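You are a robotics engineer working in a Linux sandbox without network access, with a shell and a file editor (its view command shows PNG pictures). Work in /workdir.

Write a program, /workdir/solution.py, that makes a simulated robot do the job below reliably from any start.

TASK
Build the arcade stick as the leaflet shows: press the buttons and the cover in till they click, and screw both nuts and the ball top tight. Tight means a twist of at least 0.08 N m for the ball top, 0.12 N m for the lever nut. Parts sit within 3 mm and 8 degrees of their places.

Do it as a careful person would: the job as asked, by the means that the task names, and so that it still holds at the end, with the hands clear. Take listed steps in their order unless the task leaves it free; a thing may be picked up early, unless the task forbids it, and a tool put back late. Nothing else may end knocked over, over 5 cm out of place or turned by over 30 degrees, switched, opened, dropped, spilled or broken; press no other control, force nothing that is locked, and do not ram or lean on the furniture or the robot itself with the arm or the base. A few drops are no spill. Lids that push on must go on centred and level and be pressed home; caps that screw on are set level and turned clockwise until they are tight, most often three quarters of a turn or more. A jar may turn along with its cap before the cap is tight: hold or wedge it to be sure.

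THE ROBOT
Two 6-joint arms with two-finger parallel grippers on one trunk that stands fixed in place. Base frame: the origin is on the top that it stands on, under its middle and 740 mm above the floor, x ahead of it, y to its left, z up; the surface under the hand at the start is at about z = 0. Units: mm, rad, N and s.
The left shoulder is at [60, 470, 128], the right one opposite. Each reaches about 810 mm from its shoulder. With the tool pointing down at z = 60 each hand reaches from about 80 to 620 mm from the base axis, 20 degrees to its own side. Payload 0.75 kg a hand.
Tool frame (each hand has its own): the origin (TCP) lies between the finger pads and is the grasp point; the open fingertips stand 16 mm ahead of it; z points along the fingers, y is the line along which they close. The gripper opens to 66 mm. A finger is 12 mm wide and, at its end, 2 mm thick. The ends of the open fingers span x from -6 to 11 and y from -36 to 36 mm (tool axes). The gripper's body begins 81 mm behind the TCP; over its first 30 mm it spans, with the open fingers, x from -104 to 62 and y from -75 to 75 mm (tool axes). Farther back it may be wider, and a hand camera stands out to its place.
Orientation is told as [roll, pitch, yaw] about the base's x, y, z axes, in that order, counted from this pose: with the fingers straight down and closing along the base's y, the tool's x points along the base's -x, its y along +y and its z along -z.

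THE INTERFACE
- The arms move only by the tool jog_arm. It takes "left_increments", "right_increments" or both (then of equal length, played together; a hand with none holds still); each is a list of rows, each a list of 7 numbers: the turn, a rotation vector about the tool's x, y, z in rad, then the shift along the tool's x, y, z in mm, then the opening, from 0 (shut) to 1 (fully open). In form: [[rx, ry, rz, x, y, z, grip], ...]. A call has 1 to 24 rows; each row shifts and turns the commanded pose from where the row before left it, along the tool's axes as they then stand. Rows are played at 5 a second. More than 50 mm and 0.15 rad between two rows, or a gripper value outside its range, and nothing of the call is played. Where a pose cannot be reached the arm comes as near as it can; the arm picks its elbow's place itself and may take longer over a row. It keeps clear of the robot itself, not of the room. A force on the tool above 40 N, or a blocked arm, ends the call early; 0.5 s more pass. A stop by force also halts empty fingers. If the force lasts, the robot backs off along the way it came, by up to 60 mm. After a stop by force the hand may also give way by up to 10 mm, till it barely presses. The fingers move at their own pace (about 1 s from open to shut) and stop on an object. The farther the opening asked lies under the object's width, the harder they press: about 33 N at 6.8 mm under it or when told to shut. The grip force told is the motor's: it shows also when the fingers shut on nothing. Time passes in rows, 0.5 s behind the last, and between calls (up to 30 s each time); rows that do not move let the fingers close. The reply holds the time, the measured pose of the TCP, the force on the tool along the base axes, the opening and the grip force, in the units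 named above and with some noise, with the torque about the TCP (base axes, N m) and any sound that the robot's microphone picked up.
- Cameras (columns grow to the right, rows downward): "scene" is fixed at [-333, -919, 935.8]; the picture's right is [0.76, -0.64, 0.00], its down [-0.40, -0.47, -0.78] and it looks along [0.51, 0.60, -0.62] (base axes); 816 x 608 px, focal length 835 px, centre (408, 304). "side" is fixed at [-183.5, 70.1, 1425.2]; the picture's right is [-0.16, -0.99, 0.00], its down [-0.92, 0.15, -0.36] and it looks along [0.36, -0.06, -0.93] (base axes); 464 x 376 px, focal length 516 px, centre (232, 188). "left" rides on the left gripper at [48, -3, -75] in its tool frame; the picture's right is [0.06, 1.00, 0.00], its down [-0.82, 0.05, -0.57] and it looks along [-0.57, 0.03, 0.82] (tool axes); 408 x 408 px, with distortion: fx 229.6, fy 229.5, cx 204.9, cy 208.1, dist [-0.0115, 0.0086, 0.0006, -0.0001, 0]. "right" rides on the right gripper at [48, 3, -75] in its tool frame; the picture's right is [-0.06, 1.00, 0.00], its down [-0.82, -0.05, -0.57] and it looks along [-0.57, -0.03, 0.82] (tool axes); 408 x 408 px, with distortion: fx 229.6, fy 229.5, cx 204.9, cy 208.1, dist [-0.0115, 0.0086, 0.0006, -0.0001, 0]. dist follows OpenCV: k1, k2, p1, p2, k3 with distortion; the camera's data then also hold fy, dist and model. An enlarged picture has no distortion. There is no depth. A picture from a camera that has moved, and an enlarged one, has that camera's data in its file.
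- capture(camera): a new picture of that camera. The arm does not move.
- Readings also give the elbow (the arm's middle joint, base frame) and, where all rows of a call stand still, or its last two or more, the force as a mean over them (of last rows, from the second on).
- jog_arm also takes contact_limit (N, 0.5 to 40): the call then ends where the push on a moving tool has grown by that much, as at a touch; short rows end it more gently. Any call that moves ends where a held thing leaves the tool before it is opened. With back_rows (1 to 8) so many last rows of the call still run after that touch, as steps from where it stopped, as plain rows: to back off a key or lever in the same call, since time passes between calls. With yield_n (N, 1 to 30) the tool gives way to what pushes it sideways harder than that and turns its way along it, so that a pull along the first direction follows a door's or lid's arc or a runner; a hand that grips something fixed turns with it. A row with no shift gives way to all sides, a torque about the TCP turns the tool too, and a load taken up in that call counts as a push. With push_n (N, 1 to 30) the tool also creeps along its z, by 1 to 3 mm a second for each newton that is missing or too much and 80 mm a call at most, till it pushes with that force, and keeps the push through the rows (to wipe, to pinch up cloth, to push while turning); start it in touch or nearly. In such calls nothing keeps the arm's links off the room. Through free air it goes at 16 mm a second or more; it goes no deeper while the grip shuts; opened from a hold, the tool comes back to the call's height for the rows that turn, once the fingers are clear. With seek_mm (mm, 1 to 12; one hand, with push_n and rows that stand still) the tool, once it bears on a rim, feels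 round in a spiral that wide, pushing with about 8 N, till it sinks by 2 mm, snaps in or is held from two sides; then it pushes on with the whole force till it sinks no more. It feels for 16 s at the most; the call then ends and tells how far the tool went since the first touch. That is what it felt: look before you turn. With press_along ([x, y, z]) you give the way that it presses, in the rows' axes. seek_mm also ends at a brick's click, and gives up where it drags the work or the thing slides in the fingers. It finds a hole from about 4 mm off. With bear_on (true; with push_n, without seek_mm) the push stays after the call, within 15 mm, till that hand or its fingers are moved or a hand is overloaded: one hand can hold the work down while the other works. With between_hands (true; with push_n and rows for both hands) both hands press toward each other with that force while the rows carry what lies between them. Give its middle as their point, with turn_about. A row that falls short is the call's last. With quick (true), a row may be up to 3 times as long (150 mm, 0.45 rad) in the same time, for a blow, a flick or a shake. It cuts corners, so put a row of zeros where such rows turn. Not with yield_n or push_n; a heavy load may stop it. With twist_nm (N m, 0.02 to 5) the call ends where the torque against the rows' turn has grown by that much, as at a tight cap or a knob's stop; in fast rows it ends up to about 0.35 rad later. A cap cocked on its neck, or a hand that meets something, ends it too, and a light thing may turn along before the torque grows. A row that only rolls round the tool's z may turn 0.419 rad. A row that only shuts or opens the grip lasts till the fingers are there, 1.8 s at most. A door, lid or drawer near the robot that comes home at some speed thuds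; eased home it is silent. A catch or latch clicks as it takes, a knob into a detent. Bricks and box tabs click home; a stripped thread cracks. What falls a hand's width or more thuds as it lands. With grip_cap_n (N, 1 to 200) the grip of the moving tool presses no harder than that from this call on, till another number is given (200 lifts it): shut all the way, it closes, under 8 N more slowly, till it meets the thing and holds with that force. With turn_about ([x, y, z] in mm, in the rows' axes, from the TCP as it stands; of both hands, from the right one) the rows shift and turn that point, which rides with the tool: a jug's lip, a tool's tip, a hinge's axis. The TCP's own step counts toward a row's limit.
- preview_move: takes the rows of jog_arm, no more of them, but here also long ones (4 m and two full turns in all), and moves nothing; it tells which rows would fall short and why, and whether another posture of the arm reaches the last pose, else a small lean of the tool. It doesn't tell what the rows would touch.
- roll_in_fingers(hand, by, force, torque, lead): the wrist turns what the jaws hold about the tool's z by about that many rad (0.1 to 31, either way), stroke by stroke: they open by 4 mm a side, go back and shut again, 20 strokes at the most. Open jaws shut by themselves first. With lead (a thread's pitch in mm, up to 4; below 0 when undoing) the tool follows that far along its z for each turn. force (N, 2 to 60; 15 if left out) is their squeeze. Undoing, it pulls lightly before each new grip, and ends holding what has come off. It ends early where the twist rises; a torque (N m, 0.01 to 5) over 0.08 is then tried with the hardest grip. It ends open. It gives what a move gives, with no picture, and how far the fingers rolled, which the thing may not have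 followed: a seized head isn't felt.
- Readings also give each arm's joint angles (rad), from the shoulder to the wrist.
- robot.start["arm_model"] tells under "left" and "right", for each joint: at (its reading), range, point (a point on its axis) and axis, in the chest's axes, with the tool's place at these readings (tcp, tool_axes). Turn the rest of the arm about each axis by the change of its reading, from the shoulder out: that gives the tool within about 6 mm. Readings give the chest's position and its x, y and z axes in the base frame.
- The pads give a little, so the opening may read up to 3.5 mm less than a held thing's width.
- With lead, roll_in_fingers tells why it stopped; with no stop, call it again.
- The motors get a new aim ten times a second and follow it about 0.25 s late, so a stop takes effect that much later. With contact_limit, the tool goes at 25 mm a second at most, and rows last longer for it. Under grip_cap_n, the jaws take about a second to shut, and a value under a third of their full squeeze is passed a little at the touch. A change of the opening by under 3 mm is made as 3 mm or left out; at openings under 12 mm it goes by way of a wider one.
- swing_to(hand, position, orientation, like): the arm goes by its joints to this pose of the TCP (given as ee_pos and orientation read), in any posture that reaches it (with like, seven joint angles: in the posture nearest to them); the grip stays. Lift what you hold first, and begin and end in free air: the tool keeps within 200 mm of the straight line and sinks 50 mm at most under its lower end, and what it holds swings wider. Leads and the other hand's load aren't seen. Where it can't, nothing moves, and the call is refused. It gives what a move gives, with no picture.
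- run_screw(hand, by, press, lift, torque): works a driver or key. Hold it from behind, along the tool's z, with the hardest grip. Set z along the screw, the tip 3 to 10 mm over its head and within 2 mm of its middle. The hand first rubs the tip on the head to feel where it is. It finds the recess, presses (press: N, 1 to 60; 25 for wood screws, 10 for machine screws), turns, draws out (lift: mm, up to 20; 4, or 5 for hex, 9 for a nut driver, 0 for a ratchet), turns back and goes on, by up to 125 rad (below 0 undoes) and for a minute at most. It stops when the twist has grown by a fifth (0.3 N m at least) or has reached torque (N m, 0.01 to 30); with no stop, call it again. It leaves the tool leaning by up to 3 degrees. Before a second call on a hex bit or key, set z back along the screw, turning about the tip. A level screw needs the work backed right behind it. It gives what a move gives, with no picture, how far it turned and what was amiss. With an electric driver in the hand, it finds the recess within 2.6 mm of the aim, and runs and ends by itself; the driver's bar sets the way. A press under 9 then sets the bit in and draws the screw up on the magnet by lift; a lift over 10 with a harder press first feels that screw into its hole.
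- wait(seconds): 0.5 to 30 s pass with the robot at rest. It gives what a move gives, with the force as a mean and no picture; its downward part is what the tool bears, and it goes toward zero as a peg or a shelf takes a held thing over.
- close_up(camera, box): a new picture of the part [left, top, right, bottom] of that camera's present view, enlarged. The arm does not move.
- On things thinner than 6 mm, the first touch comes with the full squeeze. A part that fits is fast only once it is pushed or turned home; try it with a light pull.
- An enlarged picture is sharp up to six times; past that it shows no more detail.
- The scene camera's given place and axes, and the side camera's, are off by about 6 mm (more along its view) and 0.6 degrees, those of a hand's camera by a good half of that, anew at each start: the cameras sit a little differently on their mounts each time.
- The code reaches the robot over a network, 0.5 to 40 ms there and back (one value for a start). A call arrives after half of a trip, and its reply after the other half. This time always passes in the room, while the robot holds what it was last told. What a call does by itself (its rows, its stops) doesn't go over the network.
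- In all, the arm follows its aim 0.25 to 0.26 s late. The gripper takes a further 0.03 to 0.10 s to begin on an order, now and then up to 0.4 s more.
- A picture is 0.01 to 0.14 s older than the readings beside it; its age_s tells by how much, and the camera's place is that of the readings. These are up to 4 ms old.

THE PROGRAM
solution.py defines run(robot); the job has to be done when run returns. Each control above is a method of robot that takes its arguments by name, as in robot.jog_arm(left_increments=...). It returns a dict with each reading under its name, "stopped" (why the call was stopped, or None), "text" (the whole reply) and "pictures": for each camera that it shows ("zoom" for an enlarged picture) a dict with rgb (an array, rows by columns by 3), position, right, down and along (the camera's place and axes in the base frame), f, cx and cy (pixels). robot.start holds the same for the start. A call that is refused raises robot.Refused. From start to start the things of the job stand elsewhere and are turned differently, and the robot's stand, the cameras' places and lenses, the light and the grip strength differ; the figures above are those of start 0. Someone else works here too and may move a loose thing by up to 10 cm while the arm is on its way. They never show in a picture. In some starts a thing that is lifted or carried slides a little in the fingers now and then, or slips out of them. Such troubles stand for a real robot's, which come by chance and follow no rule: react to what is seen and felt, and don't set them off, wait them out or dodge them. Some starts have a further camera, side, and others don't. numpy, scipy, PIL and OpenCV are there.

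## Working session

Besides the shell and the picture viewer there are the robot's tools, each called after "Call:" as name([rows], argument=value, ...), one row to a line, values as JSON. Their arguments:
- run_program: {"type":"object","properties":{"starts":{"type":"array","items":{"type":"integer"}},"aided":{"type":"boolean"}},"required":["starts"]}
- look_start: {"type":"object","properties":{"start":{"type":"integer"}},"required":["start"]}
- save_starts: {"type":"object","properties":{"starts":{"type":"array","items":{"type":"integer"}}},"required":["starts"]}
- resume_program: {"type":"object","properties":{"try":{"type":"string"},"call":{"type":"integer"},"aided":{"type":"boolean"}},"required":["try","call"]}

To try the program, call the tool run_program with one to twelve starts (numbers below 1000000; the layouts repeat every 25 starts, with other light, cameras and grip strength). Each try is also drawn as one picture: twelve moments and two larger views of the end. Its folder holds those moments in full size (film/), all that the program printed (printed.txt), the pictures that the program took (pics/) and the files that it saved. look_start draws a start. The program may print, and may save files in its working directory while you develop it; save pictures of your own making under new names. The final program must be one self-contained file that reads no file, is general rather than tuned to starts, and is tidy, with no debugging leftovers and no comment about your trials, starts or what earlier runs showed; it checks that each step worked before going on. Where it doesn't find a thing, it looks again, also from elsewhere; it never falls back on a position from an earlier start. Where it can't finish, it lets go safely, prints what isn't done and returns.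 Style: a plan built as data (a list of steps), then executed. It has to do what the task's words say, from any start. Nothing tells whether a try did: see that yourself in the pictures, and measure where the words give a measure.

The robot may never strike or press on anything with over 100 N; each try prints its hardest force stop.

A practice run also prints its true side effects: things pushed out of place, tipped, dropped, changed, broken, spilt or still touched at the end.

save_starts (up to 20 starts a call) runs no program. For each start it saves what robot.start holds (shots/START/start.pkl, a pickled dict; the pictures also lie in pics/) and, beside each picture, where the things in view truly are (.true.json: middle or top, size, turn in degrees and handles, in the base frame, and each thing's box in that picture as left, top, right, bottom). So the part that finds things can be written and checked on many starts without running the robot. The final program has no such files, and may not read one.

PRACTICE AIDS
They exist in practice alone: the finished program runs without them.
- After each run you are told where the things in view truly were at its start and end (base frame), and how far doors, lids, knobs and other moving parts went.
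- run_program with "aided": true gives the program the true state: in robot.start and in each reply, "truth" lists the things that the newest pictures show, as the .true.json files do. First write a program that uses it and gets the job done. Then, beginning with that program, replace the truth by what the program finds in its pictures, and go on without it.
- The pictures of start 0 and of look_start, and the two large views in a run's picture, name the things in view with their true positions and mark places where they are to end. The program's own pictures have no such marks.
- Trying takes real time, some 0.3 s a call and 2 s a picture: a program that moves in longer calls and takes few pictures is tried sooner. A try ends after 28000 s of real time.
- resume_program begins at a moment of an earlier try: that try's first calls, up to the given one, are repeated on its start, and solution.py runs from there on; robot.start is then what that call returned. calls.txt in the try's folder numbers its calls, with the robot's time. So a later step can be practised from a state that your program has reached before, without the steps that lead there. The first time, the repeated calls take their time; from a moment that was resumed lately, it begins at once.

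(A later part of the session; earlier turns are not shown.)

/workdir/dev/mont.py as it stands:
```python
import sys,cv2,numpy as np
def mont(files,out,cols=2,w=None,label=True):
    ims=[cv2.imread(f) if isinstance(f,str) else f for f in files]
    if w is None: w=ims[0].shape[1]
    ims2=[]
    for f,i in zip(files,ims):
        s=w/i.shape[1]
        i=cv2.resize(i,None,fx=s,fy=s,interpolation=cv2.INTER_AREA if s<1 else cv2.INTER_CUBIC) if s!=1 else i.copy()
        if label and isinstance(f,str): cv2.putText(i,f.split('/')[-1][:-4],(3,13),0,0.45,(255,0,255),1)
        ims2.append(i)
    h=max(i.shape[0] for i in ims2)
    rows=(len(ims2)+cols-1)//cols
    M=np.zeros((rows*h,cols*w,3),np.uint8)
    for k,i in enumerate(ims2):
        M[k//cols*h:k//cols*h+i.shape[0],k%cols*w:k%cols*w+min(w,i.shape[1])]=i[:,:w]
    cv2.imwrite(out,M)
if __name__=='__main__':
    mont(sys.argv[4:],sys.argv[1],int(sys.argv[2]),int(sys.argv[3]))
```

Call:
run_program(starts=[133,134,136,146,147,148,149,150,155,156,157,185])

```text
start 133: the simulator could not run this start; take another

start 134: the program ran to its end; ended at 1672 s after 821 calls; force stops 0; side effects: none; picture: runs/043_start134/film.png
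truly, at the start (base frame, mm): arcade stick case middle [271.0, -4.0, 29.0], turned -90.0 degrees; lever unit middle [257.0, 348.0, 39.0], turned -90.0 degrees; shaft sleeve middle [437.0, 256.0, 20.0], turned -36.0 degrees; dust disc middle [624.0, 289.0, 5.0], turned -1.0 degrees; encoder board middle [27.0, 212.0, 7.0], turned 53.0 degrees; large push button middle [284.0, -310.0, 17.0], turned -90.0 degrees; large push button middle [497.0, -341.0, 13.0], turned 107.0 degrees; large push button middle [373.0, -483.0, 13.0], turned 125.0 degrees; large push button middle [413.0, 56.0, 13.0], turned 118.0 degrees; large push button middle [422.0, -331.0, 17.0], turned 20.0 degrees; large push button middle [346.0, -310.0, 17.0], turned -90.0 degrees; large push button middle [318.0, -356.0, 17.0], turned -92.0 degrees; large push button middle [415.0, -390.0, 17.0], turned -177.0 degrees; small push button middle [104.0, -126.0, 13.0], turned -1.0 degrees; small push button middle [284.0, -248.0, 17.0], turned -90.0 degrees; small push button middle [421.0, -138.0, 13.0], turned -122.0 degrees
truly, at the end (base frame, mm): arcade stick case middle [273.0, -4.0, 29.0], turned -91.0 degrees; lever unit middle [248.0, 89.0, 58.0], turned 89.0 degrees; dust disc middle [248.0, 90.0, 57.0], turned -63.0 degrees; encoder board middle [336.0, 78.0, 34.0], turned 89.0 degrees; large push button middle [216.0, 3.0, 46.0], turned 89.0 degrees; large push button middle [257.0, 3.0, 46.0], turned -120.0 degrees; large push button middle [268.0, -39.0, 46.0], turned 35.0 degrees; large push button middle [227.0, -38.0, 46.0], turned 144.0 degrees; large push button middle [226.0, -79.0, 46.0], turned -157.0 degrees; large push button middle [267.0, -80.0, 46.0], turned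 164.0 degrees; large push button middle [259.0, -120.0, 46.0], turned 161.0 degrees; large push button middle [218.0, -120.0, 46.0], turned -27.0 degrees; small push button middle [335.0, -40.0, 46.0], turned -107.0 degrees; small push button middle [334.0, -81.0, 46.0], turned -167.0 degrees; small push button middle [333.0, -122.0, 46.0], turned 146.0 degrees; bay cover middle [337.0, 77.0, 49.0], turned -91.0 degrees
104 map off: {}
130 Trying again: the cover is no longer where it was
425 Trying again: the green button has moved
821 The arcade stick is built.

start 136: the simulator could not run this start; take another

start 146: the program ran to its end; ended at 1744 s after 900 calls; force stops 0; side effects: none; picture: runs/043_start146/film.png
truly, at the start (base frame, mm): arcade stick case middle [269.0, -30.0, 29.0], turned -89.0 degrees; lever unit middle [222.0, 337.0, 39.0], turned -101.0 degrees; shaft sleeve middle [236.0, 151.0, 16.0], turned -68.0 degrees; dust disc middle [534.0, 249.0, 5.0], turned -7.0 degrees; encoder board middle [599.0, 334.0, 7.0], turned -121.0 degrees; large push button middle [284.0, -310.0, 17.0], turned -90.0 degrees; large push button middle [413.0, -223.0, 17.0], turned 87.0 degrees; large push button middle [200.0, -396.0, 17.0], turned -143.0 degrees; large push button middle [491.0, -263.0, 13.0], turned 30.0 degrees; large push button middle [409.0, -63.0, 13.0], turned 109.0 degrees; large push button middle [346.0, -310.0, 17.0], turned -90.0 degrees; large push button middle [406.0, -276.0, 17.0], turned -86.0 degrees; large push button middle [376.0, -461.0, 13.0], turned 155.0 degrees; small push button middle [303.0, -397.0, 17.0], turned -155.0 degrees; small push button middle [284.0, -248.0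, 17.0], turned -90.0 degrees; small push button middle [510.0, -373.0, 13.0], turned 96.0 degrees
truly, at the end (base frame, mm): arcade stick case middle [267.0, -25.0, 29.0], turned -89.0 degrees; lever unit middle [239.0, 66.0, 58.0], turned 92.0 degrees; shaft sleeve middle [239.0, 66.0, 68.0], turned 162.0 degrees; dust disc middle [240.0, 65.0, 57.0], turned 32.0 degrees; encoder board middle [327.0, 59.0, 34.0], turned 91.0 degrees; large push button middle [250.0, -20.0, 46.0], turned 35.0 degrees; large push button middle [209.0, -20.0, 46.0], turned 163.0 degrees; large push button middle [222.0, -61.0, 46.0], turned 63.0 degrees; large push button middle [263.0, -60.0, 46.0], turned 34.0 degrees; large push button middle [223.0, -102.0, 46.0], turned 159.0 degrees; large push button middle [264.0, -101.0, 46.0], turned 172.0 degrees; large push button middle [216.0, -143.0, 46.0], turned -179.0 degrees; large push button middle [257.0, -142.0, 46.0], turned 81.0 degrees; small push button middle [331.0, -141.0, 46.0], turned 69.0 degrees; small push button middle [331.0, -100.0, 46.0], turned -164.0 degrees; small push button middle [330.0, -59.0, 46.0], turned 69.0 degrees
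104 map off: {}
900 The arcade stick is built.

start 147: the program ran to its end; ended at 1556 s after 858 calls; force stops 0; side effects: none; picture: runs/043_start147/film.png
truly, at the start (base frame, mm): arcade stick case middle [274.0, -26.0, 29.0], turned -88.0 degrees; lever unit middle [257.0, 348.0, 39.0], turned -90.0 degrees; shaft sleeve middle [385.0, 359.0, 20.0], turned 165.0 degrees; dust disc middle [543.0, 297.0, 5.0], turned -122.0 degrees; encoder board middle [301.0, 242.0, 11.0], turned -90.0 degrees; large push button middle [284.0, -310.0, 17.0], turned -90.0 degrees; large push button middle [501.0, -300.0, 13.0], turned 170.0 degrees; large push button middle [20.0, -278.0, 13.0], turned 153.0 degrees; large push button middle [134.0, -107.0, 13.0], turned 99.0 degrees; large push button middle [346.0, -310.0, 17.0], turned -90.0 degrees; large push button middle [279.0, -496.0, 13.0], turned 17.0 degrees; large push button middle [429.0, -256.0, 17.0], turned -167.0 degrees; small push button middle [429.0, -115.0, 13.0], turned 43.0 degrees; small push button middle [284.0, -248.0, 17.0], turned -90.0 degrees; small push button middle [126.0, -337.0, 13.0], turned 125.0 degrees; bay cover middle [229.0, 242.0, 9.0], turned -90.0 degrees
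truly, at the end (base frame, mm): arcade stick case middle [275.0, -24.0, 29.0], turned -89.0 degrees; lever unit middle [247.0, 67.0, 58.0], turned 91.0 degrees; shaft sleeve middle [248.0, 67.0, 68.0], turned -98.0 degrees; dust disc middle [248.0, 67.0, 57.0], turned -14.0 degrees; encoder board middle [335.0, 60.0, 34.0], turned -89.0 degrees; large push button middle [258.0, -18.0, 46.0], turned 33.0 degrees; large push button middle [217.0, -19.0, 46.0], turned 52.0 degrees; large push button middle [230.0, -60.0, 46.0], turned -117.0 degrees; large push button middle [271.0, -59.0, 46.0], turned 10.0 degrees; large push button middle [231.0, -101.0, 46.0], turned -99.0 degrees; large push button middle [272.0, -100.0, 46.0], turned 168.0 degrees; large push button middle [266.0, -141.0, 46.0], turned -54.0 degrees; large push button middle [225.0, -142.0, 46.0], turned 149.0 degrees; small push button middle [339.0, -99.0, 46.0], turned -75.0 degrees; small push button middle [338.0, -58.0, 46.0], turned -149.0 degrees; small push button middle [339.0, -139.0, 46.0], turned 24.0 degrees
104 map off: {}
858 The arcade stick is built.

start 148: the program ran to its end; ended at 1774 s after 920 calls; force stops 0; side effects: none; picture: runs/043_start148/film.png
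truly, at the start (base frame, mm): arcade stick case middle [275.0, -15.0, 29.0], turned -90.0 degrees; lever unit middle [340.0, 469.0, 35.0], turned 173.0 degrees; shaft sleeve middle [212.0, 454.0, 16.0], turned 140.0 degrees; dust disc middle [341.0, 350.0, 9.0], turned 48.0 degrees; encoder board middle [301.0, 242.0, 11.0], turned -90.0 degrees; large push button middle [284.0, -310.0, 17.0], turned -90.0 degrees; large push button middle [320.0, -502.0, 13.0], turned 108.0 degrees; large push button middle [338.0, -237.0, 17.0], turned 39.0 degrees; large push button middle [412.0, -70.0, 13.0], turned -137.0 degrees; large push button middle [231.0, -473.0, 13.0], turned -145.0 degrees; large push button middle [346.0, -310.0, 17.0], turned -90.0 degrees; large push button middle [496.0, -336.0, 13.0], turned 70.0 degrees; large push button middle [246.0, -373.0, 17.0], turned 147.0 degrees; small push button middle [421.0, -300.0, 17.0], turned -144.0 degrees; small push button middle [284.0, -248.0, 17.0], turned -90.0 degrees; small push button middle [492.0, -281.0, 13.0], turned 37.0 degrees
truly, at the end (base frame, mm): arcade stick case middle [273.0, -11.0, 29.0], turned -90.0 degrees; lever unit middle [247.0, 80.0, 58.0], turned -90.0 degrees; shaft sleeve middle [247.0, 81.0, 68.0], turned -109.0 degrees; dust disc middle [246.0, 81.0, 57.0], turned 168.0 degrees; encoder board middle [335.0, 71.0, 34.0], turned -90.0 degrees; large push button middle [256.0, -5.0, 46.0], turned 30.0 degrees; large push button middle [215.0, -5.0, 46.0], turned -86.0 degrees; large push button middle [268.0, -46.0, 46.0], turned 175.0 degrees; large push button middle [227.0, -46.0, 46.0], turned -106.0 degrees; large push button middle [268.0, -87.0, 46.0], turned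 140.0 degrees; large push button middle [227.0, -87.0, 46.0], turned -67.0 degrees; large push button middle [261.0, -128.0, 46.0], turned -16.0 degrees; large push button middle [220.0, -128.0, 46.0], turned -45.0 degrees; small push button middle [335.0, -87.0, 46.0], turned -174.0 degrees; small push button middle [335.0, -46.0, 46.0], turned -150.0 degrees; small push button middle [335.0, -128.0, 46.0], turned 55.0 degrees
104 map off: {}
244 Trying again: the white button has moved
489 Trying again: the green button is not on its seat
920 The arcade stick is built.

start 149: the program ran to its end; ended at 1540 s after 792 calls; force stops 0; side effects: none; picture: runs/043_start149/film.png
truly, at the start (base frame, mm): arcade stick case middle [245.0, -9.0, 29.0], turned -96.0 degrees; lever unit middle [25.0, 299.0, 35.0], turned -21.0 degrees; shaft sleeve middle [413.0, 193.0, 20.0], turned 24.0 degrees; dust disc middle [396.0, 478.0, 5.0], turned -22.0 degrees; encoder board middle [243.0, 231.0, 11.0], turned 158.0 degrees; large push button middle [278.0, -308.0, 17.0], turned -89.0 degrees; large push button middle [407.0, 29.0, 13.0], turned -74.0 degrees; large push button middle [203.0, -242.0, 17.0], turned -30.0 degrees; large push button middle [397.0, -106.0, 13.0], turned -114.0 degrees; large push button middle [418.0, -233.0, 17.0], turned -8.0 degrees; large push button middle [340.0, -307.0, 17.0], turned -89.0 degrees; large push button middle [284.0, -360.0, 17.0], turned -53.0 degrees; large push button middle [562.0, -291.0, 13.0], turned -84.0 degrees; small push button middle [344.0, -359.0, 17.0], turned -65.0 degrees; small push button middle [277.0, -246.0, 17.0], turned -89.0 degrees; small push button middle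 [318.0, -479.0, 13.0], turned 142.0 degrees
truly, at the end (base frame, mm): arcade stick case middle [246.0, -7.0, 29.0], turned -97.0 degrees; lever unit middle [231.0, 88.0, 58.0], turned 83.0 degrees; shaft sleeve middle [231.0, 87.0, 68.0], turned -164.0 degrees; dust disc middle [230.0, 86.0, 57.0], turned 61.0 degrees; encoder board middle [317.0, 66.0, 34.0], turned -96.0 degrees; large push button middle [189.0, 5.0, 46.0], turned 8.0 degrees; large push button middle [230.0, 0.0, 46.0], turned 145.0 degrees; large push button middle [197.0, -37.0, 46.0], turned 121.0 degrees; large push button middle [237.0, -42.0, 46.0], turned 106.0 degrees; large push button middle [192.0, -78.0, 46.0], turned -119.0 degrees; large push button middle [233.0, -82.0, 46.0], turned 160.0 degrees; large push button middle [221.0, -122.0, 46.0], turned -166.0 degrees; small push button middle [294.0, -131.0, 46.0], turned -174.0 degrees; small push button middle [299.0, -90.0, 46.0], turned 173.0 degrees; small push button middle [304.0, -49.0, 46.0], turned 118.0 degrees; bay cover middle [317.0, 67.0, 49.0], turned 83.0 degrees
104 map off: {}
213 Trying again: the white button is no longer where it was
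792 The arcade stick is built.

start 150: the program ran to its end; ended at 1833 s after 1000 calls; force stops 0; side effects: none; picture: runs/043_start150/film.png
truly, at the start (base frame, mm): arcade stick case middle [252.0, -15.0, 29.0], turned -89.0 degrees; lever unit middle [278.0, 341.0, 39.0], turned -19.0 degrees; shaft sleeve middle [130.0, 324.0, 16.0], turned 77.0 degrees; dust disc middle [397.0, 357.0, 9.0], turned 13.0 degrees; encoder board middle [589.0, 286.0, 7.0], turned 24.0 degrees; large push button middle [284.0, -310.0, 17.0], turned -90.0 degrees; large push button middle [424.0, 29.0, 13.0], turned -159.0 degrees; large push button middle [233.0, -511.0, 13.0], turned -64.0 degrees; large push button middle [442.0, -487.0, 13.0], turned -73.0 degrees; large push button middle [270.0, -382.0, 17.0], turned -151.0 degrees; large push button middle [346.0, -310.0, 17.0], turned -90.0 degrees; large push button middle [411.0, -180.0, 13.0], turned -135.0 degrees; large push button middle [423.0, -329.0, 17.0], turned 91.0 degrees; small push button middle [124.0, -200.0, 13.0], turned 149.0 degrees; small push button middle [284.0, -248.0, 17.0], turned -90.0 degrees; small push button middle [211.0, -312.0, 17.0], turned -130.0 degrees
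truly, at the end (base frame, mm): arcade stick case middle [254.0, -13.0, 29.0], turned -90.0 degrees; lever unit middle [228.0, 78.0, 58.0], turned 90.0 degrees; shaft sleeve middle [229.0, 78.0, 68.0], turned -136.0 degrees; dust disc middle [229.0, 78.0, 57.0], turned 129.0 degrees; encoder board middle [316.0, 70.0, 34.0], turned -90.0 degrees; large push button middle [237.0, -7.0, 46.0], turned 32.0 degrees; large push button middle [196.0, -7.0, 46.0], turned 128.0 degrees; large push button middle [208.0, -48.0, 46.0], turned 149.0 degrees; large push button middle [249.0, -48.0, 46.0], turned -160.0 degrees; large push button middle [208.0, -89.0, 46.0], turned 1.0 degrees; large push button middle [249.0, -89.0, 46.0], turned 73.0 degrees; large push button middle [201.0, -130.0, 46.0], turned 0.0 degrees; large push button middle [242.0, -130.0, 46.0], turned 16.0 degrees; small push button middle [316.0, -48.0, 46.0], turned 58.0 degrees; small push button middle [316.0, -89.0, 46.0], turned -165.0 degrees; small push button middle [316.0, -130.0, 46.0], turned -178.0 degrees
104 map off: {}
536 Trying again: the green button does not go onto its seat
880 Trying again: the dust disc has moved
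1000 The arcade stick is built.

start 155: the simulator could not run this start; take another

start 156: the program ran to its end; ended at 1610 s after 850 calls; force stops 0; side effects: none; picture: runs/043_start156/film.png
truly, at the start (base frame, mm): arcade stick case middle [269.0, -15.0, 29.0], turned -89.0 degrees; lever unit middle [542.0, 278.0, 35.0], turned 99.0 degrees; shaft sleeve middle [156.0, 287.0, 16.0], turned 171.0 degrees; dust disc middle [372.0, 276.0, 9.0], turned 135.0 degrees; encoder board middle [250.0, 364.0, 11.0], turned 179.0 degrees; large push button middle [284.0, -310.0, 17.0], turned -90.0 degrees; large push button middle [414.0, -456.0, 13.0], turned 3.0 degrees; large push button middle [207.0, -326.0, 17.0], turned -59.0 degrees; large push button middle [98.0, -81.0, 13.0], turned -150.0 degrees; large push button middle [549.0, -265.0, 13.0], turned 70.0 degrees; large push button middle [346.0, -310.0, 17.0], turned -90.0 degrees; large push button middle [354.0, -385.0, 17.0], turned -22.0 degrees; large push button middle [55.0, -316.0, 13.0], turned -160.0 degrees; small push button middle [219.0, -460.0, 13.0], turned -159.0 degrees; small push button middle [284.0, -248.0, 17.0], turned -90.0 degrees; small push button middle [311.0, -466.0, 13.0], turned 26.0 degrees
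truly, at the end (base frame, mm): arcade stick case middle [268.0, -11.0, 29.0], turned -90.0 degrees; lever unit middle [242.0, 80.0, 58.0], turned 90.0 degrees; shaft sleeve middle [242.0, 80.0, 68.0], turned -102.0 degrees; dust disc middle [242.0, 80.0, 57.0], turned -100.0 degrees; encoder board middle [331.0, 69.0, 34.0], turned -90.0 degrees; large push button middle [251.0, -5.0, 46.0], turned -18.0 degrees; large push button middle [210.0, -5.0, 46.0], turned 166.0 degrees; large push button middle [222.0, -46.0, 46.0], turned 133.0 degrees; large push button middle [263.0, -46.0, 46.0], turned -163.0 degrees; large push button middle [222.0, -87.0, 46.0], turned 67.0 degrees; large push button middle [263.0, -87.0, 46.0], turned 165.0 degrees; large push button middle [256.0, -128.0, 46.0], turned 171.0 degrees; large push button middle [215.0, -128.0, 46.0], turned 21.0 degrees; small push button middle [330.0, -129.0, 46.0], turned 159.0 degrees; small push button middle [330.0, -88.0, 46.0], turned -166.0 degrees; small push button middle [330.0, -47.0, 46.0], turned 8.0 degrees
104 map off: {}
264 Trying again: the red button is no longer where it was
559 Trying again: the fingers do not get round the nut
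850 The arcade stick is built.

start 157: the program ran to its end; ended at 1611 s after 844 calls; force stops 0; side effects: none; picture: runs/043_start157/film.png
truly, at the start (base frame, mm): arcade stick case middle [258.0, -8.0, 29.0], turned -90.0 degrees; lever unit middle [273.0, 449.0, 35.0], turned 149.0 degrees; shaft sleeve middle [147.0, 210.0, 16.0], turned -40.0 degrees; dust disc middle [236.0, 319.0, 9.0], turned -70.0 degrees; encoder board middle [301.0, 242.0, 11.0], turned -90.0 degrees; large push button middle [284.0, -310.0, 17.0], turned -90.0 degrees; large push button middle [529.0, -310.0, 13.0], turned -150.0 degrees; large push button middle [231.0, -327.0, 17.0], turned 130.0 degrees; large push button middle [152.0, -313.0, 13.0], turned -3.0 degrees; large push button middle [297.0, -387.0, 17.0], turned -158.0 degrees; large push button middle [346.0, -310.0, 17.0], turned -90.0 degrees; large push button middle [409.0, -346.0, 17.0], turned -21.0 degrees; large push button middle [348.0, -470.0, 13.0], turned 137.0 degrees; small push button middle [235.0, -465.0, 13.0], turned 175.0 degrees; small push button middle [284.0, -248.0, 17.0], turned -90.0 degrees; small push button middle [260.0, -192.0, 13.0], turned -92.0 degrees
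truly, at the end (base frame, mm): arcade stick case middle [258.0, -5.0, 29.0], turned -90.0 degrees; lever unit middle [231.0, 87.0, 58.0], turned -90.0 degrees; dust disc middle [231.0, 86.0, 57.0], turned 64.0 degrees; encoder board middle [320.0, 76.0, 34.0], turned -90.0 degrees; large push button middle [200.0, 1.0, 46.0], turned 46.0 degrees; large push button middle [241.0, 1.0, 46.0], turned -14.0 degrees; large push button middle [253.0, -40.0, 46.0], turned 11.0 degrees; large push button middle [212.0, -40.0, 46.0], turned 174.0 degrees; large push button middle [212.0, -81.0, 46.0], turned -23.0 degrees; large push button middle [253.0, -81.0, 46.0], turned 165.0 degrees; large push button middle [205.0, -122.0, 46.0], turned -171.0 degrees; large push button middle [246.0, -122.0, 46.0], turned 61.0 degrees; small push button middle [320.0, -81.0, 46.0], turned 146.0 degrees; small push button middle [320.0, -40.0, 46.0], turned -151.0 degrees; small push button middle [320.0, -122.0, 46.0], turned 136.0 degrees; bay cover middle [320.0, 77.0, 49.0], turned 90.0 degrees
104 map off: {}
844 The arcade stick is built.

start 185: the program ran to its end; ended at 2014 s after 978 calls; force stops 0; side effects: none; picture: runs/043_start185/film.png
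truly, at the start (base frame, mm): arcade stick case middle [260.0, 29.0, 29.0], turned -86.0 degrees; lever unit middle [245.0, 409.0, 39.0], turned -98.0 degrees; shaft sleeve middle [435.0, 378.0, 20.0], turned 132.0 degrees; dust disc middle [492.0, 421.0, 5.0], turned -177.0 degrees; encoder board middle [322.0, 538.0, 7.0], turned 59.0 degrees; large push button middle [284.0, -260.0, 17.0], turned -90.0 degrees; large push button middle [404.0, -328.0, 17.0], turned -54.0 degrees; large push button middle [178.0, -421.0, 13.0], turned -168.0 degrees; large push button middle [278.0, -415.0, 13.0], turned 3.0 degrees; large push button middle [427.0, -29.0, 13.0], turned -80.0 degrees; large push button middle [346.0, -260.0, 17.0], turned -90.0 degrees; large push button middle [432.0, -245.0, 17.0], turned 99.0 degrees; large push button middle [415.0, -108.0, 13.0], turned -116.0 degrees; small push button middle [166.0, -272.0, 13.0], turned 135.0 degrees; small push button middle [284.0, -198.0, 17.0], turned -90.0 degrees; small push button middle [504.0, -195.0, 13.0], turned 3.0 degrees
truly, at the end (base frame, mm): arcade stick case middle [258.0, 32.0, 29.0], turned -86.0 degrees; lever unit middle [227.0, 123.0, 58.0], turned 94.0 degrees; shaft sleeve middle [227.0, 123.0, 68.0], turned -133.0 degrees; dust disc middle [404.0, 196.0, 5.0], turned 162.0 degrees; encoder board middle [315.0, 118.0, 34.0], turned 94.0 degrees; large push button middle [241.0, 37.0, 46.0], turned 19.0 degrees; large push button middle [200.0, 34.0, 46.0], turned 55.0 degrees; large push button middle [215.0, -6.0, 46.0], turned 18.0 degrees; large push button middle [256.0, -3.0, 46.0], turned -86.0 degrees; large push button middle [218.0, -47.0, 46.0], turned 59.0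 degrees; large push button middle [259.0, -44.0, 46.0], turned 154.0 degrees; large push button middle [213.0, -88.0, 46.0], turned -71.0 degrees; large push button middle [254.0, -85.0, 46.0], turned 132.0 degrees; small push button middle [325.0, -39.0, 46.0], turned 110.0 degrees; small push button middle [323.0, 2.0, 46.0], turned -162.0 degrees; small push button middle [328.0, -80.0, 46.0], turned 65.0 degrees
104 map off: {}
492 Trying again: the blue button has moved
703 Trying again: the sleeve has turned in the fingers
735 Trying again: the dust disc has turned in the fingers
753 Trying again: the dust disc has turned in the fingers
797 Trying again: the dust disc has moved
807 Trying again: the dust disc has moved
810 Trying again: the dust disc has slipped out
835 Trying again: the dust disc has turned in the fingers
873 Trying again: the dust disc has turned in the fingers
918 Trying again: the dust disc has moved
949 Trying again: the right hand cannot reach there
961 Trying again: the right hand cannot reach there
962 Stopped: the dust disc could not be fitted
978 Not done: dust disc, ball top
```

```bash
cd /workdir; awk '/== step 17/{f=1} f' runs/043_start185/log.txt | cut -c1-190 | head -150
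```

```text
== step 17 dust disc
723   grasp left [486.02 425.07   0.  ] 1.04 34 0.0 True
726     raw [ 0.02  0.    0.87  0.11 -0.07  0.  ] 369 415
728     raw [ 0.03 -0.02  0.01  0.05 -0.09  0.  ] 381 411
730   width 19.5 [-0.71  0.07 -0.34] [0.3, 1.1, 7.1]
731     tipped  [ 1.34 -0.03  2.87 -0.3  16.1   0.04] 171 270
731     in hand [ 1.34 -0.03  2.87 -0.3  16.1   0.04] 171 270 w 19.5
731   held [ 1.34 -0.03 16.79]
735     tipped  [ 0.18 -0.07  1.57 -1.03 16.15 -0.05] 133 193
735     in hand [ 0.18 -0.07  1.57 -1.03 16.15 -0.05] 133 193 w 19.5
735   held [ 0.73 -0.09 15.35]
Trying again: the dust disc has turned in the fingers
[ck 735] trouble
739     tipped  [ -1.18   0.01  -1.04  -0.32 -16.56  -0.71] 159 273
739     tipped  [-1.24  0.03 -1.23  0.08 91.58  1.96] 94 166
739     in hand [-0.63 -0.01  0.32 -0.    0.01  0.  ] 101 197 w 19.5
739   held [ 0.89 -0.07 15.12]
742   grasp left [400.08 174.21   0.  ] 1.03 34 0.0 True
744     raw [ 0.01  0.01  0.66  0.06 -0.03  0.  ] 384 413
746     raw [-0.07  0.18  0.27  0.1  -0.04 -0.  ] 371 412
748   width 19.5 [ 1.05 -0.06 -0.04] [1.1, -0.1, 7.6]
749     tipped  [ -1.15  -1.45   1.95 -12.91  10.75   0.23] 177 299
749     tipped  [ -0.95  -1.06  -5.77  38.16 -38.99  -0.29] 223 316
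749     in hand [ -1.15  -1.45   1.95 -12.91  10.75   0.23] 177 299 w 19.5
749   held [ 5.94 -0.19 18.23]
753     tipped  [ 1.32  1.17  2.97  0.15 -0.61 -0.11] 153 279
753     tipped  [ -2.39  -2.46   3.19 -36.18  36.76   1.31] 123 177
753     in hand [ -2.39  -2.46   3.19 -36.18  36.76   1.31] 123 177 w 19.5
753   held [ 8.31 -0.16 14.19]
Trying again: the dust disc has turned in the fingers
[ck 753] trouble
756     tipped  [ 0.45  0.43  0.49 -5.51  5.34 -0.13] 68 110
756     tipped  [  1.81   1.7    3.24  17.46 -17.61  -0.87] 128 214
756     in hand [ 0.45  0.43  0.49 -5.51  5.34 -0.13] 68 110 w 19.5
756   held [ 7.83 -0.19 14.12]
766     located [(221, np.float64(0.6), 177), (199, np.float64(0.57), 177), (153, np.float64(0.52), 179), (-239, np.float64(0.11), 71), (-262, np.float64(0.04), 85), (-266, np.float64(0.07),
766     locate time 9.75
766   examined dust disc [399.55 178.4   16.09] 0.68 [400.47 180.51  -0.36] 0.2 0.43 True
766   grasp left [400.47 180.51   0.  ] 1.01 34 0.0 True
768     raw [-0.97 -0.25  0.64 -0.08 -0.14  0.  ] 381 413
770     raw [ 0.08 -0.1  -0.01 -0.06 -0.19  0.  ] 377 412
772   width 20.1 [-0.04  0.85 -0.62] [-0.1, 0.1, 6.4]
773     tipped  [ 1.84 -2.04  1.3  11.91 13.75  0.2 ] 149 255
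773     tipped  [-3.    3.13  4.58 51.34 50.26 -0.55] 75 109
773     in hand [ 1.84 -2.04  1.3  11.91 13.75  0.2 ] 149 255 w 20.1
773   held [ 0.04 -0.14 18.05]
776     tipped  [ 1.67 -1.79 -0.57  9.2  10.75  0.14] 124 190
776     in hand [ 1.67 -1.79 -0.57  9.2  10.75  0.14] 124 190 w 20.1
776   held [-2.06 -0.25 19.26]
779   grasp left [403.1  177.63   0.  ] 1.03 34 0.0 True
781     raw [-0.01 -0.04  0.5  -0.1  -0.02 -0.  ] 384 413
783     raw [-0.37  0.05  0.1  -0.15 -0.    0.  ] 377 411
785   width 20.5 [ 0.49  1.32 -0.13] [1.0, -1.9, 7.3]
786     tipped  [ 0.68  2.72  0.21 16.02 -4.05  0.03] 187 306
786     tipped  [  0.52   1.89   5.31  59.81 -16.13  -0.06] 76 111
786     in hand [  0.52   1.89   5.31  59.81 -16.13  -0.06] 76 111 w 20.5
786   held [ 4.81  0.01 14.54]
787   hand over left 15.88 4.81 50.0 112.06 [ 0.76  0.6   1.26  1.61  1.78 -1.87] [ 1.41  0.3   0.9  -0.36  1.68  0.84]
792     raw [ 0.36 -0.55  0.4  -1.69 -0.16 -0.  ] 83 358
794     raw [ 1.34  0.66  1.73  0.88 -1.14  0.  ] 77 315
Trying again: the dust disc has moved
[ck 797] trouble
798   hand over left 15.88 4.81 50.0 112.06 [ 0.76  0.6   1.26  1.61  1.78 -1.87] [ 1.41  0.3   0.9  -0.36  1.68  0.84]
802     raw [ 0.23 -0.27 -0.66 -1.85 -0.19 -0.  ] 77 350
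804     raw [ 1.25  0.65  1.04 -0.06 -0.61  0.  ] 73 309
Trying again: the dust disc has moved
[ck 807] trouble
Trying again: the dust disc has slipped out
[ck 810] trouble
suppressed Trouble('the dust disc has slipped out')
814   leads 1 [[407.0, 109.0, 4.0], [407.0, 110.0, 4.0], [403.0, 113.0, 14.0], [464.0, 232.0, 4.0], [327.0, 179.0, 64.0]]
821     located [(264, np.float64(0.64), 178), (267, np.float64(0.65), 178), (264, np.float64(0.64), 178), (-245, np.float64(0.1), 74), (-194, np.float64(0.09), 74), (-284, np.float64(0.06),
821     locate time 9.1
821   examined dust disc [406.75 108.77   4.5 ] 0.69 [408.09 107.58  -0.28] 1.47 0.76 True
821   grasp left [408.09 107.58   0.  ] 1.06 34 0.0 True
824     raw [ 0.61 -1.04  0.84  0.06  0.05  0.  ] 400 415
826     raw [ 0.19  0.1  -0.06  0.17  0.04  0.  ] 366 411
830   width 20.1 [ 0.67 -0.03 -0.25] [4.3, -4.9, -0.2]
831     tipped  [  0.15  -2.56   3.   -17.13  -1.2    0.18] 187 299
831     in hand [  0.15  -2.56   3.   -17.13  -1.2    0.18] 187 299 w 20.1
831   held [ 6.15 -0.12 17.37]
835     tipped  [ -0.01  -1.65   0.04 -16.46   0.22   0.38] 166 273
835     tipped  [  0.06  -4.11   6.64 -53.7    1.27   0.93] 71 102
835     in hand [  0.06  -4.11   6.64 -53.7    1.27   0.93] 71 102 w 20.1
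835   held [ 8.03 -0.02  9.99]
Trying again: the dust disc has turned in the fingers
[ck 835] trouble
838     tipped  [ 0.   -2.23  7.07  7.65  0.01  0.22] 86 138
838     in hand [ 0.   -2.23  7.07  7.65  0.01  0.22] 86 138 w 20.1
838   held [ 2.07 -0.04  5.57]
848     located [(259, np.float64(0.65), 178), (-71, np.float64(0.26), 161), (-75, np.float64(0.26), 161), (-185, np.float64(0.17), 79), (-235, np.float64(0.1), 77), (-292, np.float64(0.07),
848     locate time 9.83
848   examined dust disc [400.09 179.64  17.77] 0.7 [396.67 173.38  -0.07] 1.48 0.56 True
848   grasp left [396.67 173.38   0.  ] 1.13 34 0.0 True
850     raw [ 0.91 -0.63  0.96  0.05  0.09  0.  ] 384 415
852     raw [ 0.32 -0.19  0.07  0.18  0.06  0.  ] 374 414
854   width 20.5 [-0.8   0.96 -1.7 ] [-2.0, 0.4, 2.9]
855     tipped  [ -0.49   1.98   2.19 -14.87  -4.52   0.08] 162 264
855     tipped  [  0.57  -2.19   0.82 -59.29 -15.68  -0.12] 84 118
855     in hand [ -0.49   1.98   2.19 -14.87  -4.52   0.08] 162 264 w 20.5
855   held [ 0.09 -0.04 16.11]
859     tipped  [ -0.4    1.82  -0.07 -13.9   -5.35  -0.06] 133 195
859     tipped  [  0.58  -2.36  -3.67 -61.5  -16.12   0.49] 73 98
859     in hand [ 0.   -0.01 -0.01  0.    0.    0.  ] 159 264 w 20.5
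859   held [ 0.11 -0.05 16.11]
860     case [ 0.67 -0.06 -0.4 ] [0.08 0.11 0.04] 481 581
862     case [ 0.27  0.24 -1.01] [ 0.    0.12 -0.02] 349 396
862   off [-0.1  -0.75  4.05]
864     case [-0.37 -0.03 -0.8 ] [0.02 0.09 0.02] 330 377
864   off [-0.8  -0.23  1.73]
866     case [ 0.15 -0.07 -0.44] [-0.02  0.07  0.04] 326 378
866   off [-1.09 -0.04  2.33]
868     case [ 0.11  0.14 -0.5 ] [ 0.06  0.1  -0.06] 327 386
868   off [-0.1  -0.88  2.74]
869   down 32.0 [-0.11 -1.27 32.7 ] [-0.6, 1.3, 4.6]
870   down 24.0 [-0.21 -0.07 29.89] [-3.1, 1.8, 22.1]
873     tipped  [ -0.53   1.96  -0.44 -15.93  -4.33   0.14] 123 188
873     in hand [ -0.53   1.96  -0.44 -15.93  -4.33   0.14] 123 188 w 20.5
873   held [-1.68 -0.05 17.01]
Trying again: the dust disc has turned in the fingers
[ck 873] trouble
876     tipped  [ 0.19 -0.66  0.16 -0.17 -0.24 -0.12] 111 190
876     tipped  [  0.06  -0.71  -8.78 -90.62 -23.56   0.8 ] 133 181
876     in hand [ 0.13 -0.45  0.09 -0.   -0.   -0.  ] 115 191 w 20.5
876   held [-1.45 -0.04 16.89]
886     located [(200, np.float64(0.57), 179), (198, np.float64(0.57), 179), (189, np.float64(0.56), 179), (-215, np.float64(0.12), 76), (-185, np.float64(0.17), 77), (-258, np.float64(0.08)
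886     locate time 8.88
886   examined dust disc [403.07 185.06  11.46] 0.68 [401.3  181.95  -0.27] 0.15 0.32 True
886   grasp left [401.3  181.95   0.  ] 1.1 34 0.0 True
888     raw [ 0.73 -0.31  0.94  0.12  0.08 -0.  ] 375 413
890     raw [ 0.26 -0.05  0.01  0.15  0.1   0.  ] 375 413
893   width 19.5 [-0.74  0.62  0.32] [-2.2, 0.8, -1.1]
894     tipped  [ -0.76   3.18   4.17 -14.86  -4.7    0.11] 162 253
894     in hand [ -0.76   3.18   4.17 -14.86  -4.7    0.11] 162 253 w 19.5
894   held [-0.85 -0.09 16.14]
897     tipped  [-0.05  0.29 -0.27 -0.6  -0.6  -0.11] 150 238
897     in hand [-0.14  0.49 -0.46  0.   -0.    0.  ] 159 251 w 19.5
897   held [-1.03 -0.11 16.35]
900   grasp left [402.16 180.13   0.  ] 1.04 34 0.0 True
902     raw [ 0.    0.    0.57  0.11 -0.02  0.  ] 380 418
904     raw [ 0.18 -0.06 -0.03  0.2  -0.08  0.  ] 376 412
906   width 19.1 [0.29 0.76 0.51] [0.2, -0.6, 4.5]
907     tipped  [ 1.79  1.58 -2.18  1.39 -2.76 -0.06] 167 287
907     tipped  [ -2.86  -2.86   6.32 -49.3   49.25   0.02] 72 101
907     in hand [ -2.86  -2.86   6.32 -49.3   49.25   0.02] 72 101 w 19.1
907   held [ 7.06 -0.   14.21]
908   hand over left 16.4 4.99 50.0 119.46 [ 0.76  0.62  1.29  1.7   1.81 -1.9 ] [ 1.42  0.28  0.94 -0.38  1.65  0.86]
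913     raw [-0.44  1.25  3.03 -0.75  0.98 -0.  ] 68 377
915     raw [ 0.03 -2.51  3.95 -0.9   0.92  0.  ] 74 310
Trying again: the dust disc has moved
```

```bash
cd /workdir; d=runs/043_start185; python3 dev/mont.py v/m.jpg 3 520 $d/o0728.jpg $d/o0731.jpg $d/o0735.jpg $d/o0749.jpg $d/o0786.jpg $d/o0907.jpg; grep -A12 "== step 17" runs/043_*/log.txt runs/041_*/log.txt | grep "in hand\|tipped" | cut -c1-150
```

```text
runs/043_start134/log.txt-725     tipped  [-0.26 -0.04  0.07  0.12 -0.19  0.03] 284 297
runs/043_start134/log.txt-725     in hand [-0.29 -0.06  0.06 -0.    0.01 -0.  ] 279 292 w 20.7
runs/043_start134/log.txt-729     tipped  [-0.05 -0.09 -0.11 -0.31 -0.04 -0.06] 286 292
runs/043_start134/log.txt-729     in hand [-0.05 -0.07 -0.11 -0.01  0.01  0.01] 286 292 w 20.7
runs/043_start146/log.txt-806     tipped  [-1.93 -3.3  -0.35 -0.31  0.32 -0.05] 210 218
runs/043_start146/log.txt-806     in hand [-1.91 -3.29 -0.33 -0.02  0.01  0.  ] 210 218 w 19.4
runs/043_start146/log.txt-809     tipped  [ 0.03  0.1  -0.06 -0.09  0.18 -0.05] 209 218
runs/043_start146/log.txt-809     in hand [ 0.04  0.1  -0.06 -0.    0.   -0.  ] 206 218 w 19.4
runs/043_start147/log.txt-761     tipped  [-0.14  0.05  0.04 -0.04 -0.4   0.  ] 287 299
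runs/043_start147/log.txt-761     in hand [-0.21  0.06  0.12 -0.01 -0.04  0.  ] 287 300 w 20.8
runs/043_start147/log.txt-765     tipped  [ 0.06 -0.01 -0.07 -0.12 -0.53  0.  ] 266 299
runs/043_start147/log.txt-765     in hand [-0.05  0.01  0.08 -0.01 -0.04  0.  ] 263 300 w 20.8
runs/043_start148/log.txt-817     tipped  [-0.06  0.08  0.01  0.13 -0.12 -0.01] 284 302
runs/043_start148/log.txt-817     in hand [-0.07  0.07  0.02 -0.   -0.01 -0.  ] 281 302 w 20.5
runs/043_start148/log.txt-821     tipped  [ 0.03 -0.01 -0.04 -0.06 -0.17 -0.  ] 240 303
runs/043_start148/log.txt-821     in hand [ 0.01  0.    0.   -0.01 -0.02 -0.  ] 237 302 w 20.5
runs/043_start149/log.txt-691     tipped  [ 0.08  0.04 -0.07  0.16 -0.39  0.  ] 272 303
runs/043_start149/log.txt-691     in hand [ 0.01  0.02  0.03 -0.   -0.03 -0.  ] 270 303 w 21.0
runs/043_start149/log.txt-695     tipped  [ 0.14  0.04 -0.28  0.18 -0.67 -0.01] 249 304
runs/043_start149/log.txt-695     in hand [ 0.05  0.02 -0.08  0.   -0.04  0.  ] 241 303 w 21.0
runs/043_start156/log.txt-749     tipped  [ 0.13 -0.02 -0.14  0.04 -0.26 -0.01] 282 298
runs/043_start156/log.txt-749     in hand [ 0.08 -0.02 -0.07 -0.01 -0.02  0.  ] 279 299 w 20.8
runs/043_start156/log.txt-753     tipped  [ 0.1  -0.02 -0.14 -0.14 -0.27  0.  ] 270 298
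runs/043_start156/log.txt-753     in hand [ 0.05 -0.   -0.07 -0.02 -0.03  0.  ] 269 299 w 20.8
runs/043_start157/log.txt-742     tipped  [ 0.08  0.12 -0.05  0.46 -0.75  0.06] 264 301
runs/043_start157/log.txt-742     in hand [-0.01  0.1   0.08  0.01  0.    0.  ] 264 301 w 20.8
runs/043_start157/log.txt-746     tipped  [ 0.13  0.   -0.11 -0.01 -0.77 -0.04] 245 302
runs/043_start157/log.txt-746     in hand [ 0.04  0.02  0.04 -0.02 -0.02  0.  ] 244 302 w 20.8
runs/043_start185/log.txt-731     tipped  [ 1.34 -0.03  2.87 -0.3  16.1   0.04] 171 270
runs/043_start185/log.txt-731     in hand [ 1.34 -0.03  2.87 -0.3  16.1   0.04] 171 270 w 19.5
runs/043_start185/log.txt-735     tipped  [ 0.18 -0.07  1.57 -1.03 16.15 -0.05] 133 193
runs/043_start185/log.txt-735     in hand [ 0.18 -0.07  1.57 -1.03 16.15 -0.05] 133 193 w 19.5
runs/041_start112/log.txt-663     tipped  [-0.14 -0.05 -0.02 -0.08  0.18 -0.  ] 267 294
runs/041_start112/log.txt-663     in hand [-0.11 -0.04  0.01 -0.    0.02  0.  ] 262 294 w 19.4
runs/041_start112/log.txt-666     tipped  [-0.04 -0.03 -0.11 -0.12  0.12  0.  ] 257 294
runs/041_start112/log.txt-666     in hand [-0.02 -0.02 -0.08 -0.    0.01  0.  ] 257 294 w 19.4
runs/041_start113/log.txt-676     tipped  [ 0.24 -0.03 -0.03  0.09 -0.33  0.  ] 267 292
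runs/041_start113/log.txt-676     in hand [ 0.2  -0.02  0.06 -0.01 -0.02 -0.  ] 265 291 w 19.4
runs/041_start113/log.txt-680     tipped  [ 0.08 -0.04 -0.13  0.22 -0.5   0.03] 254 292
runs/041_start113/log.txt-680     in hand [ 0.03 -0.04 -0.02  0.   -0.02 -0.  ] 253 293 w 19.4
runs/041_start114/log.txt-770     tipped  [ 0.03 -0.32  0.02 -0.53  0.22  0.  ] 241 300
runs/041_start114/log.txt-770     in hand [ 0.05 -0.23  0.11 -0.03  0.01 -0.  ] 238 300 w 20.6
runs/041_start114/log.txt-773     tipped  [-0.01 -0.1  -0.2  -0.4  -0.61 -0.04] 243 301
runs/041_start114/log.txt-773     in hand [-0.02 -0.03 -0.1  -0.02 -0.01 -0.  ] 247 301 w 20.6
runs/041_start115/log.txt-670     tipped  [-0.06 -0.09  0.13  0.17  0.31  0.02] 276 300
runs/041_start115/log.txt-670     in hand [-0.03 -0.11  0.17  0.01  0.01 -0.  ] 274 301 w 20.6
runs/041_start115/log.txt-674     tipped  [-0.04 -0.02  0.08  0.01  0.19 -0.01] 254 300
runs/041_start115/log.txt-674     in hand [-0.03 -0.02  0.07  0.01  0.01 -0.  ] 253 300 w 20.6
runs/041_start116/log.txt-682     tipped  [ 0.07  0.08 -0.03  0.17 -0.25 -0.01] 284 304
runs/041_start116/log.txt-682     in hand [ 0.03  0.06  0.01  0.   -0.04 -0.  ] 281 304 w 20.2
runs/041_start116/log.txt-686     tipped  [ 0.16 -0.01 -0.17  0.11 -0.42  0.  ] 264 303
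runs/041_start116/log.txt-686     in hand [ 0.11 -0.02 -0.12  0.   -0.03  0.  ] 264 303 w 20.2
runs/041_start117/log.txt-666     tipped  [-0.03 -0.    0.54 -0.04  0.1   0.01] 287 299
runs/041_start117/log.txt-666     in hand [-0.02 -0.    0.54 -0.01  0.   -0.  ] 286 299 w 20.5
runs/041_start117/log.txt-670     tipped  [ 0.01  0.04  0.08 -0.11 -0.12 -0.01] 248 299
runs/041_start117/log.txt-670     in hand [-0.    0.06  0.12 -0.02 -0.01 -0.  ] 250 299 w 20.5
runs/041_start118/log.txt-910     tipped  [ 0.07 -0.4   0.93 -0.09  0.53  0.04] 276 291
runs/041_start118/log.txt-910     in hand [ 0.1  -0.39  0.94 -0.    0.    0.  ] 279 294 w 20.6
runs/041_start118/log.txt-913     tipped  [ 0.03 -0.03  0.28  0.16 -0.18  0.01] 268 294
runs/041_start118/log.txt-913     in hand [ 0.03 -0.03  0.29  0.01 -0.   -0.  ] 266 294 w 20.6
runs/041_start119/log.txt-730     tipped  [ 0.06 -0.16  0.13 -0.2  -0.04 -0.  ] 282 293
runs/041_start119/log.txt-730     in hand [ 0.05 -0.14  0.16 -0.03 -0.   -0.  ] 282 293 w 20.1
runs/041_start119/log.txt-734     tipped  [-0.07 -0.11 -3.41 -0.11 -0.13 -0.01] 257 298
runs/041_start119/log.txt-734     in hand [-0.08 -0.09 -3.37 -0.01 -0.    0.  ] 254 298 w 19.5
runs/041_start120/log.txt-759     tipped  [-0.26  0.04 -0.33  0.05  0.12 -0.01] 275 285
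runs/041_start120/log.txt-759     in hand [-0.24  0.03 -0.36 -0.   -0.    0.  ] 269 279 w 19.4
runs/041_start126/log.txt-709     tipped  [ 0.17  0.   -0.36  0.02 -0.2  -0.  ] 237 306
runs/041_start126/log.txt-709     in hand [ 0.1  -0.   -0.29  0.   -0.03 -0.  ] 236 306 w 20.7
runs/041_start126/log.txt-713     tipped  [ 0.07 -0.01 -0.07 -0.03 -0.03 -0.  ] 285 306
runs/041_start126/log.txt-713     in hand [ 0.06 -0.   -0.06 -0.   -0.01 -0.  ] 285 306 w 20.7
```

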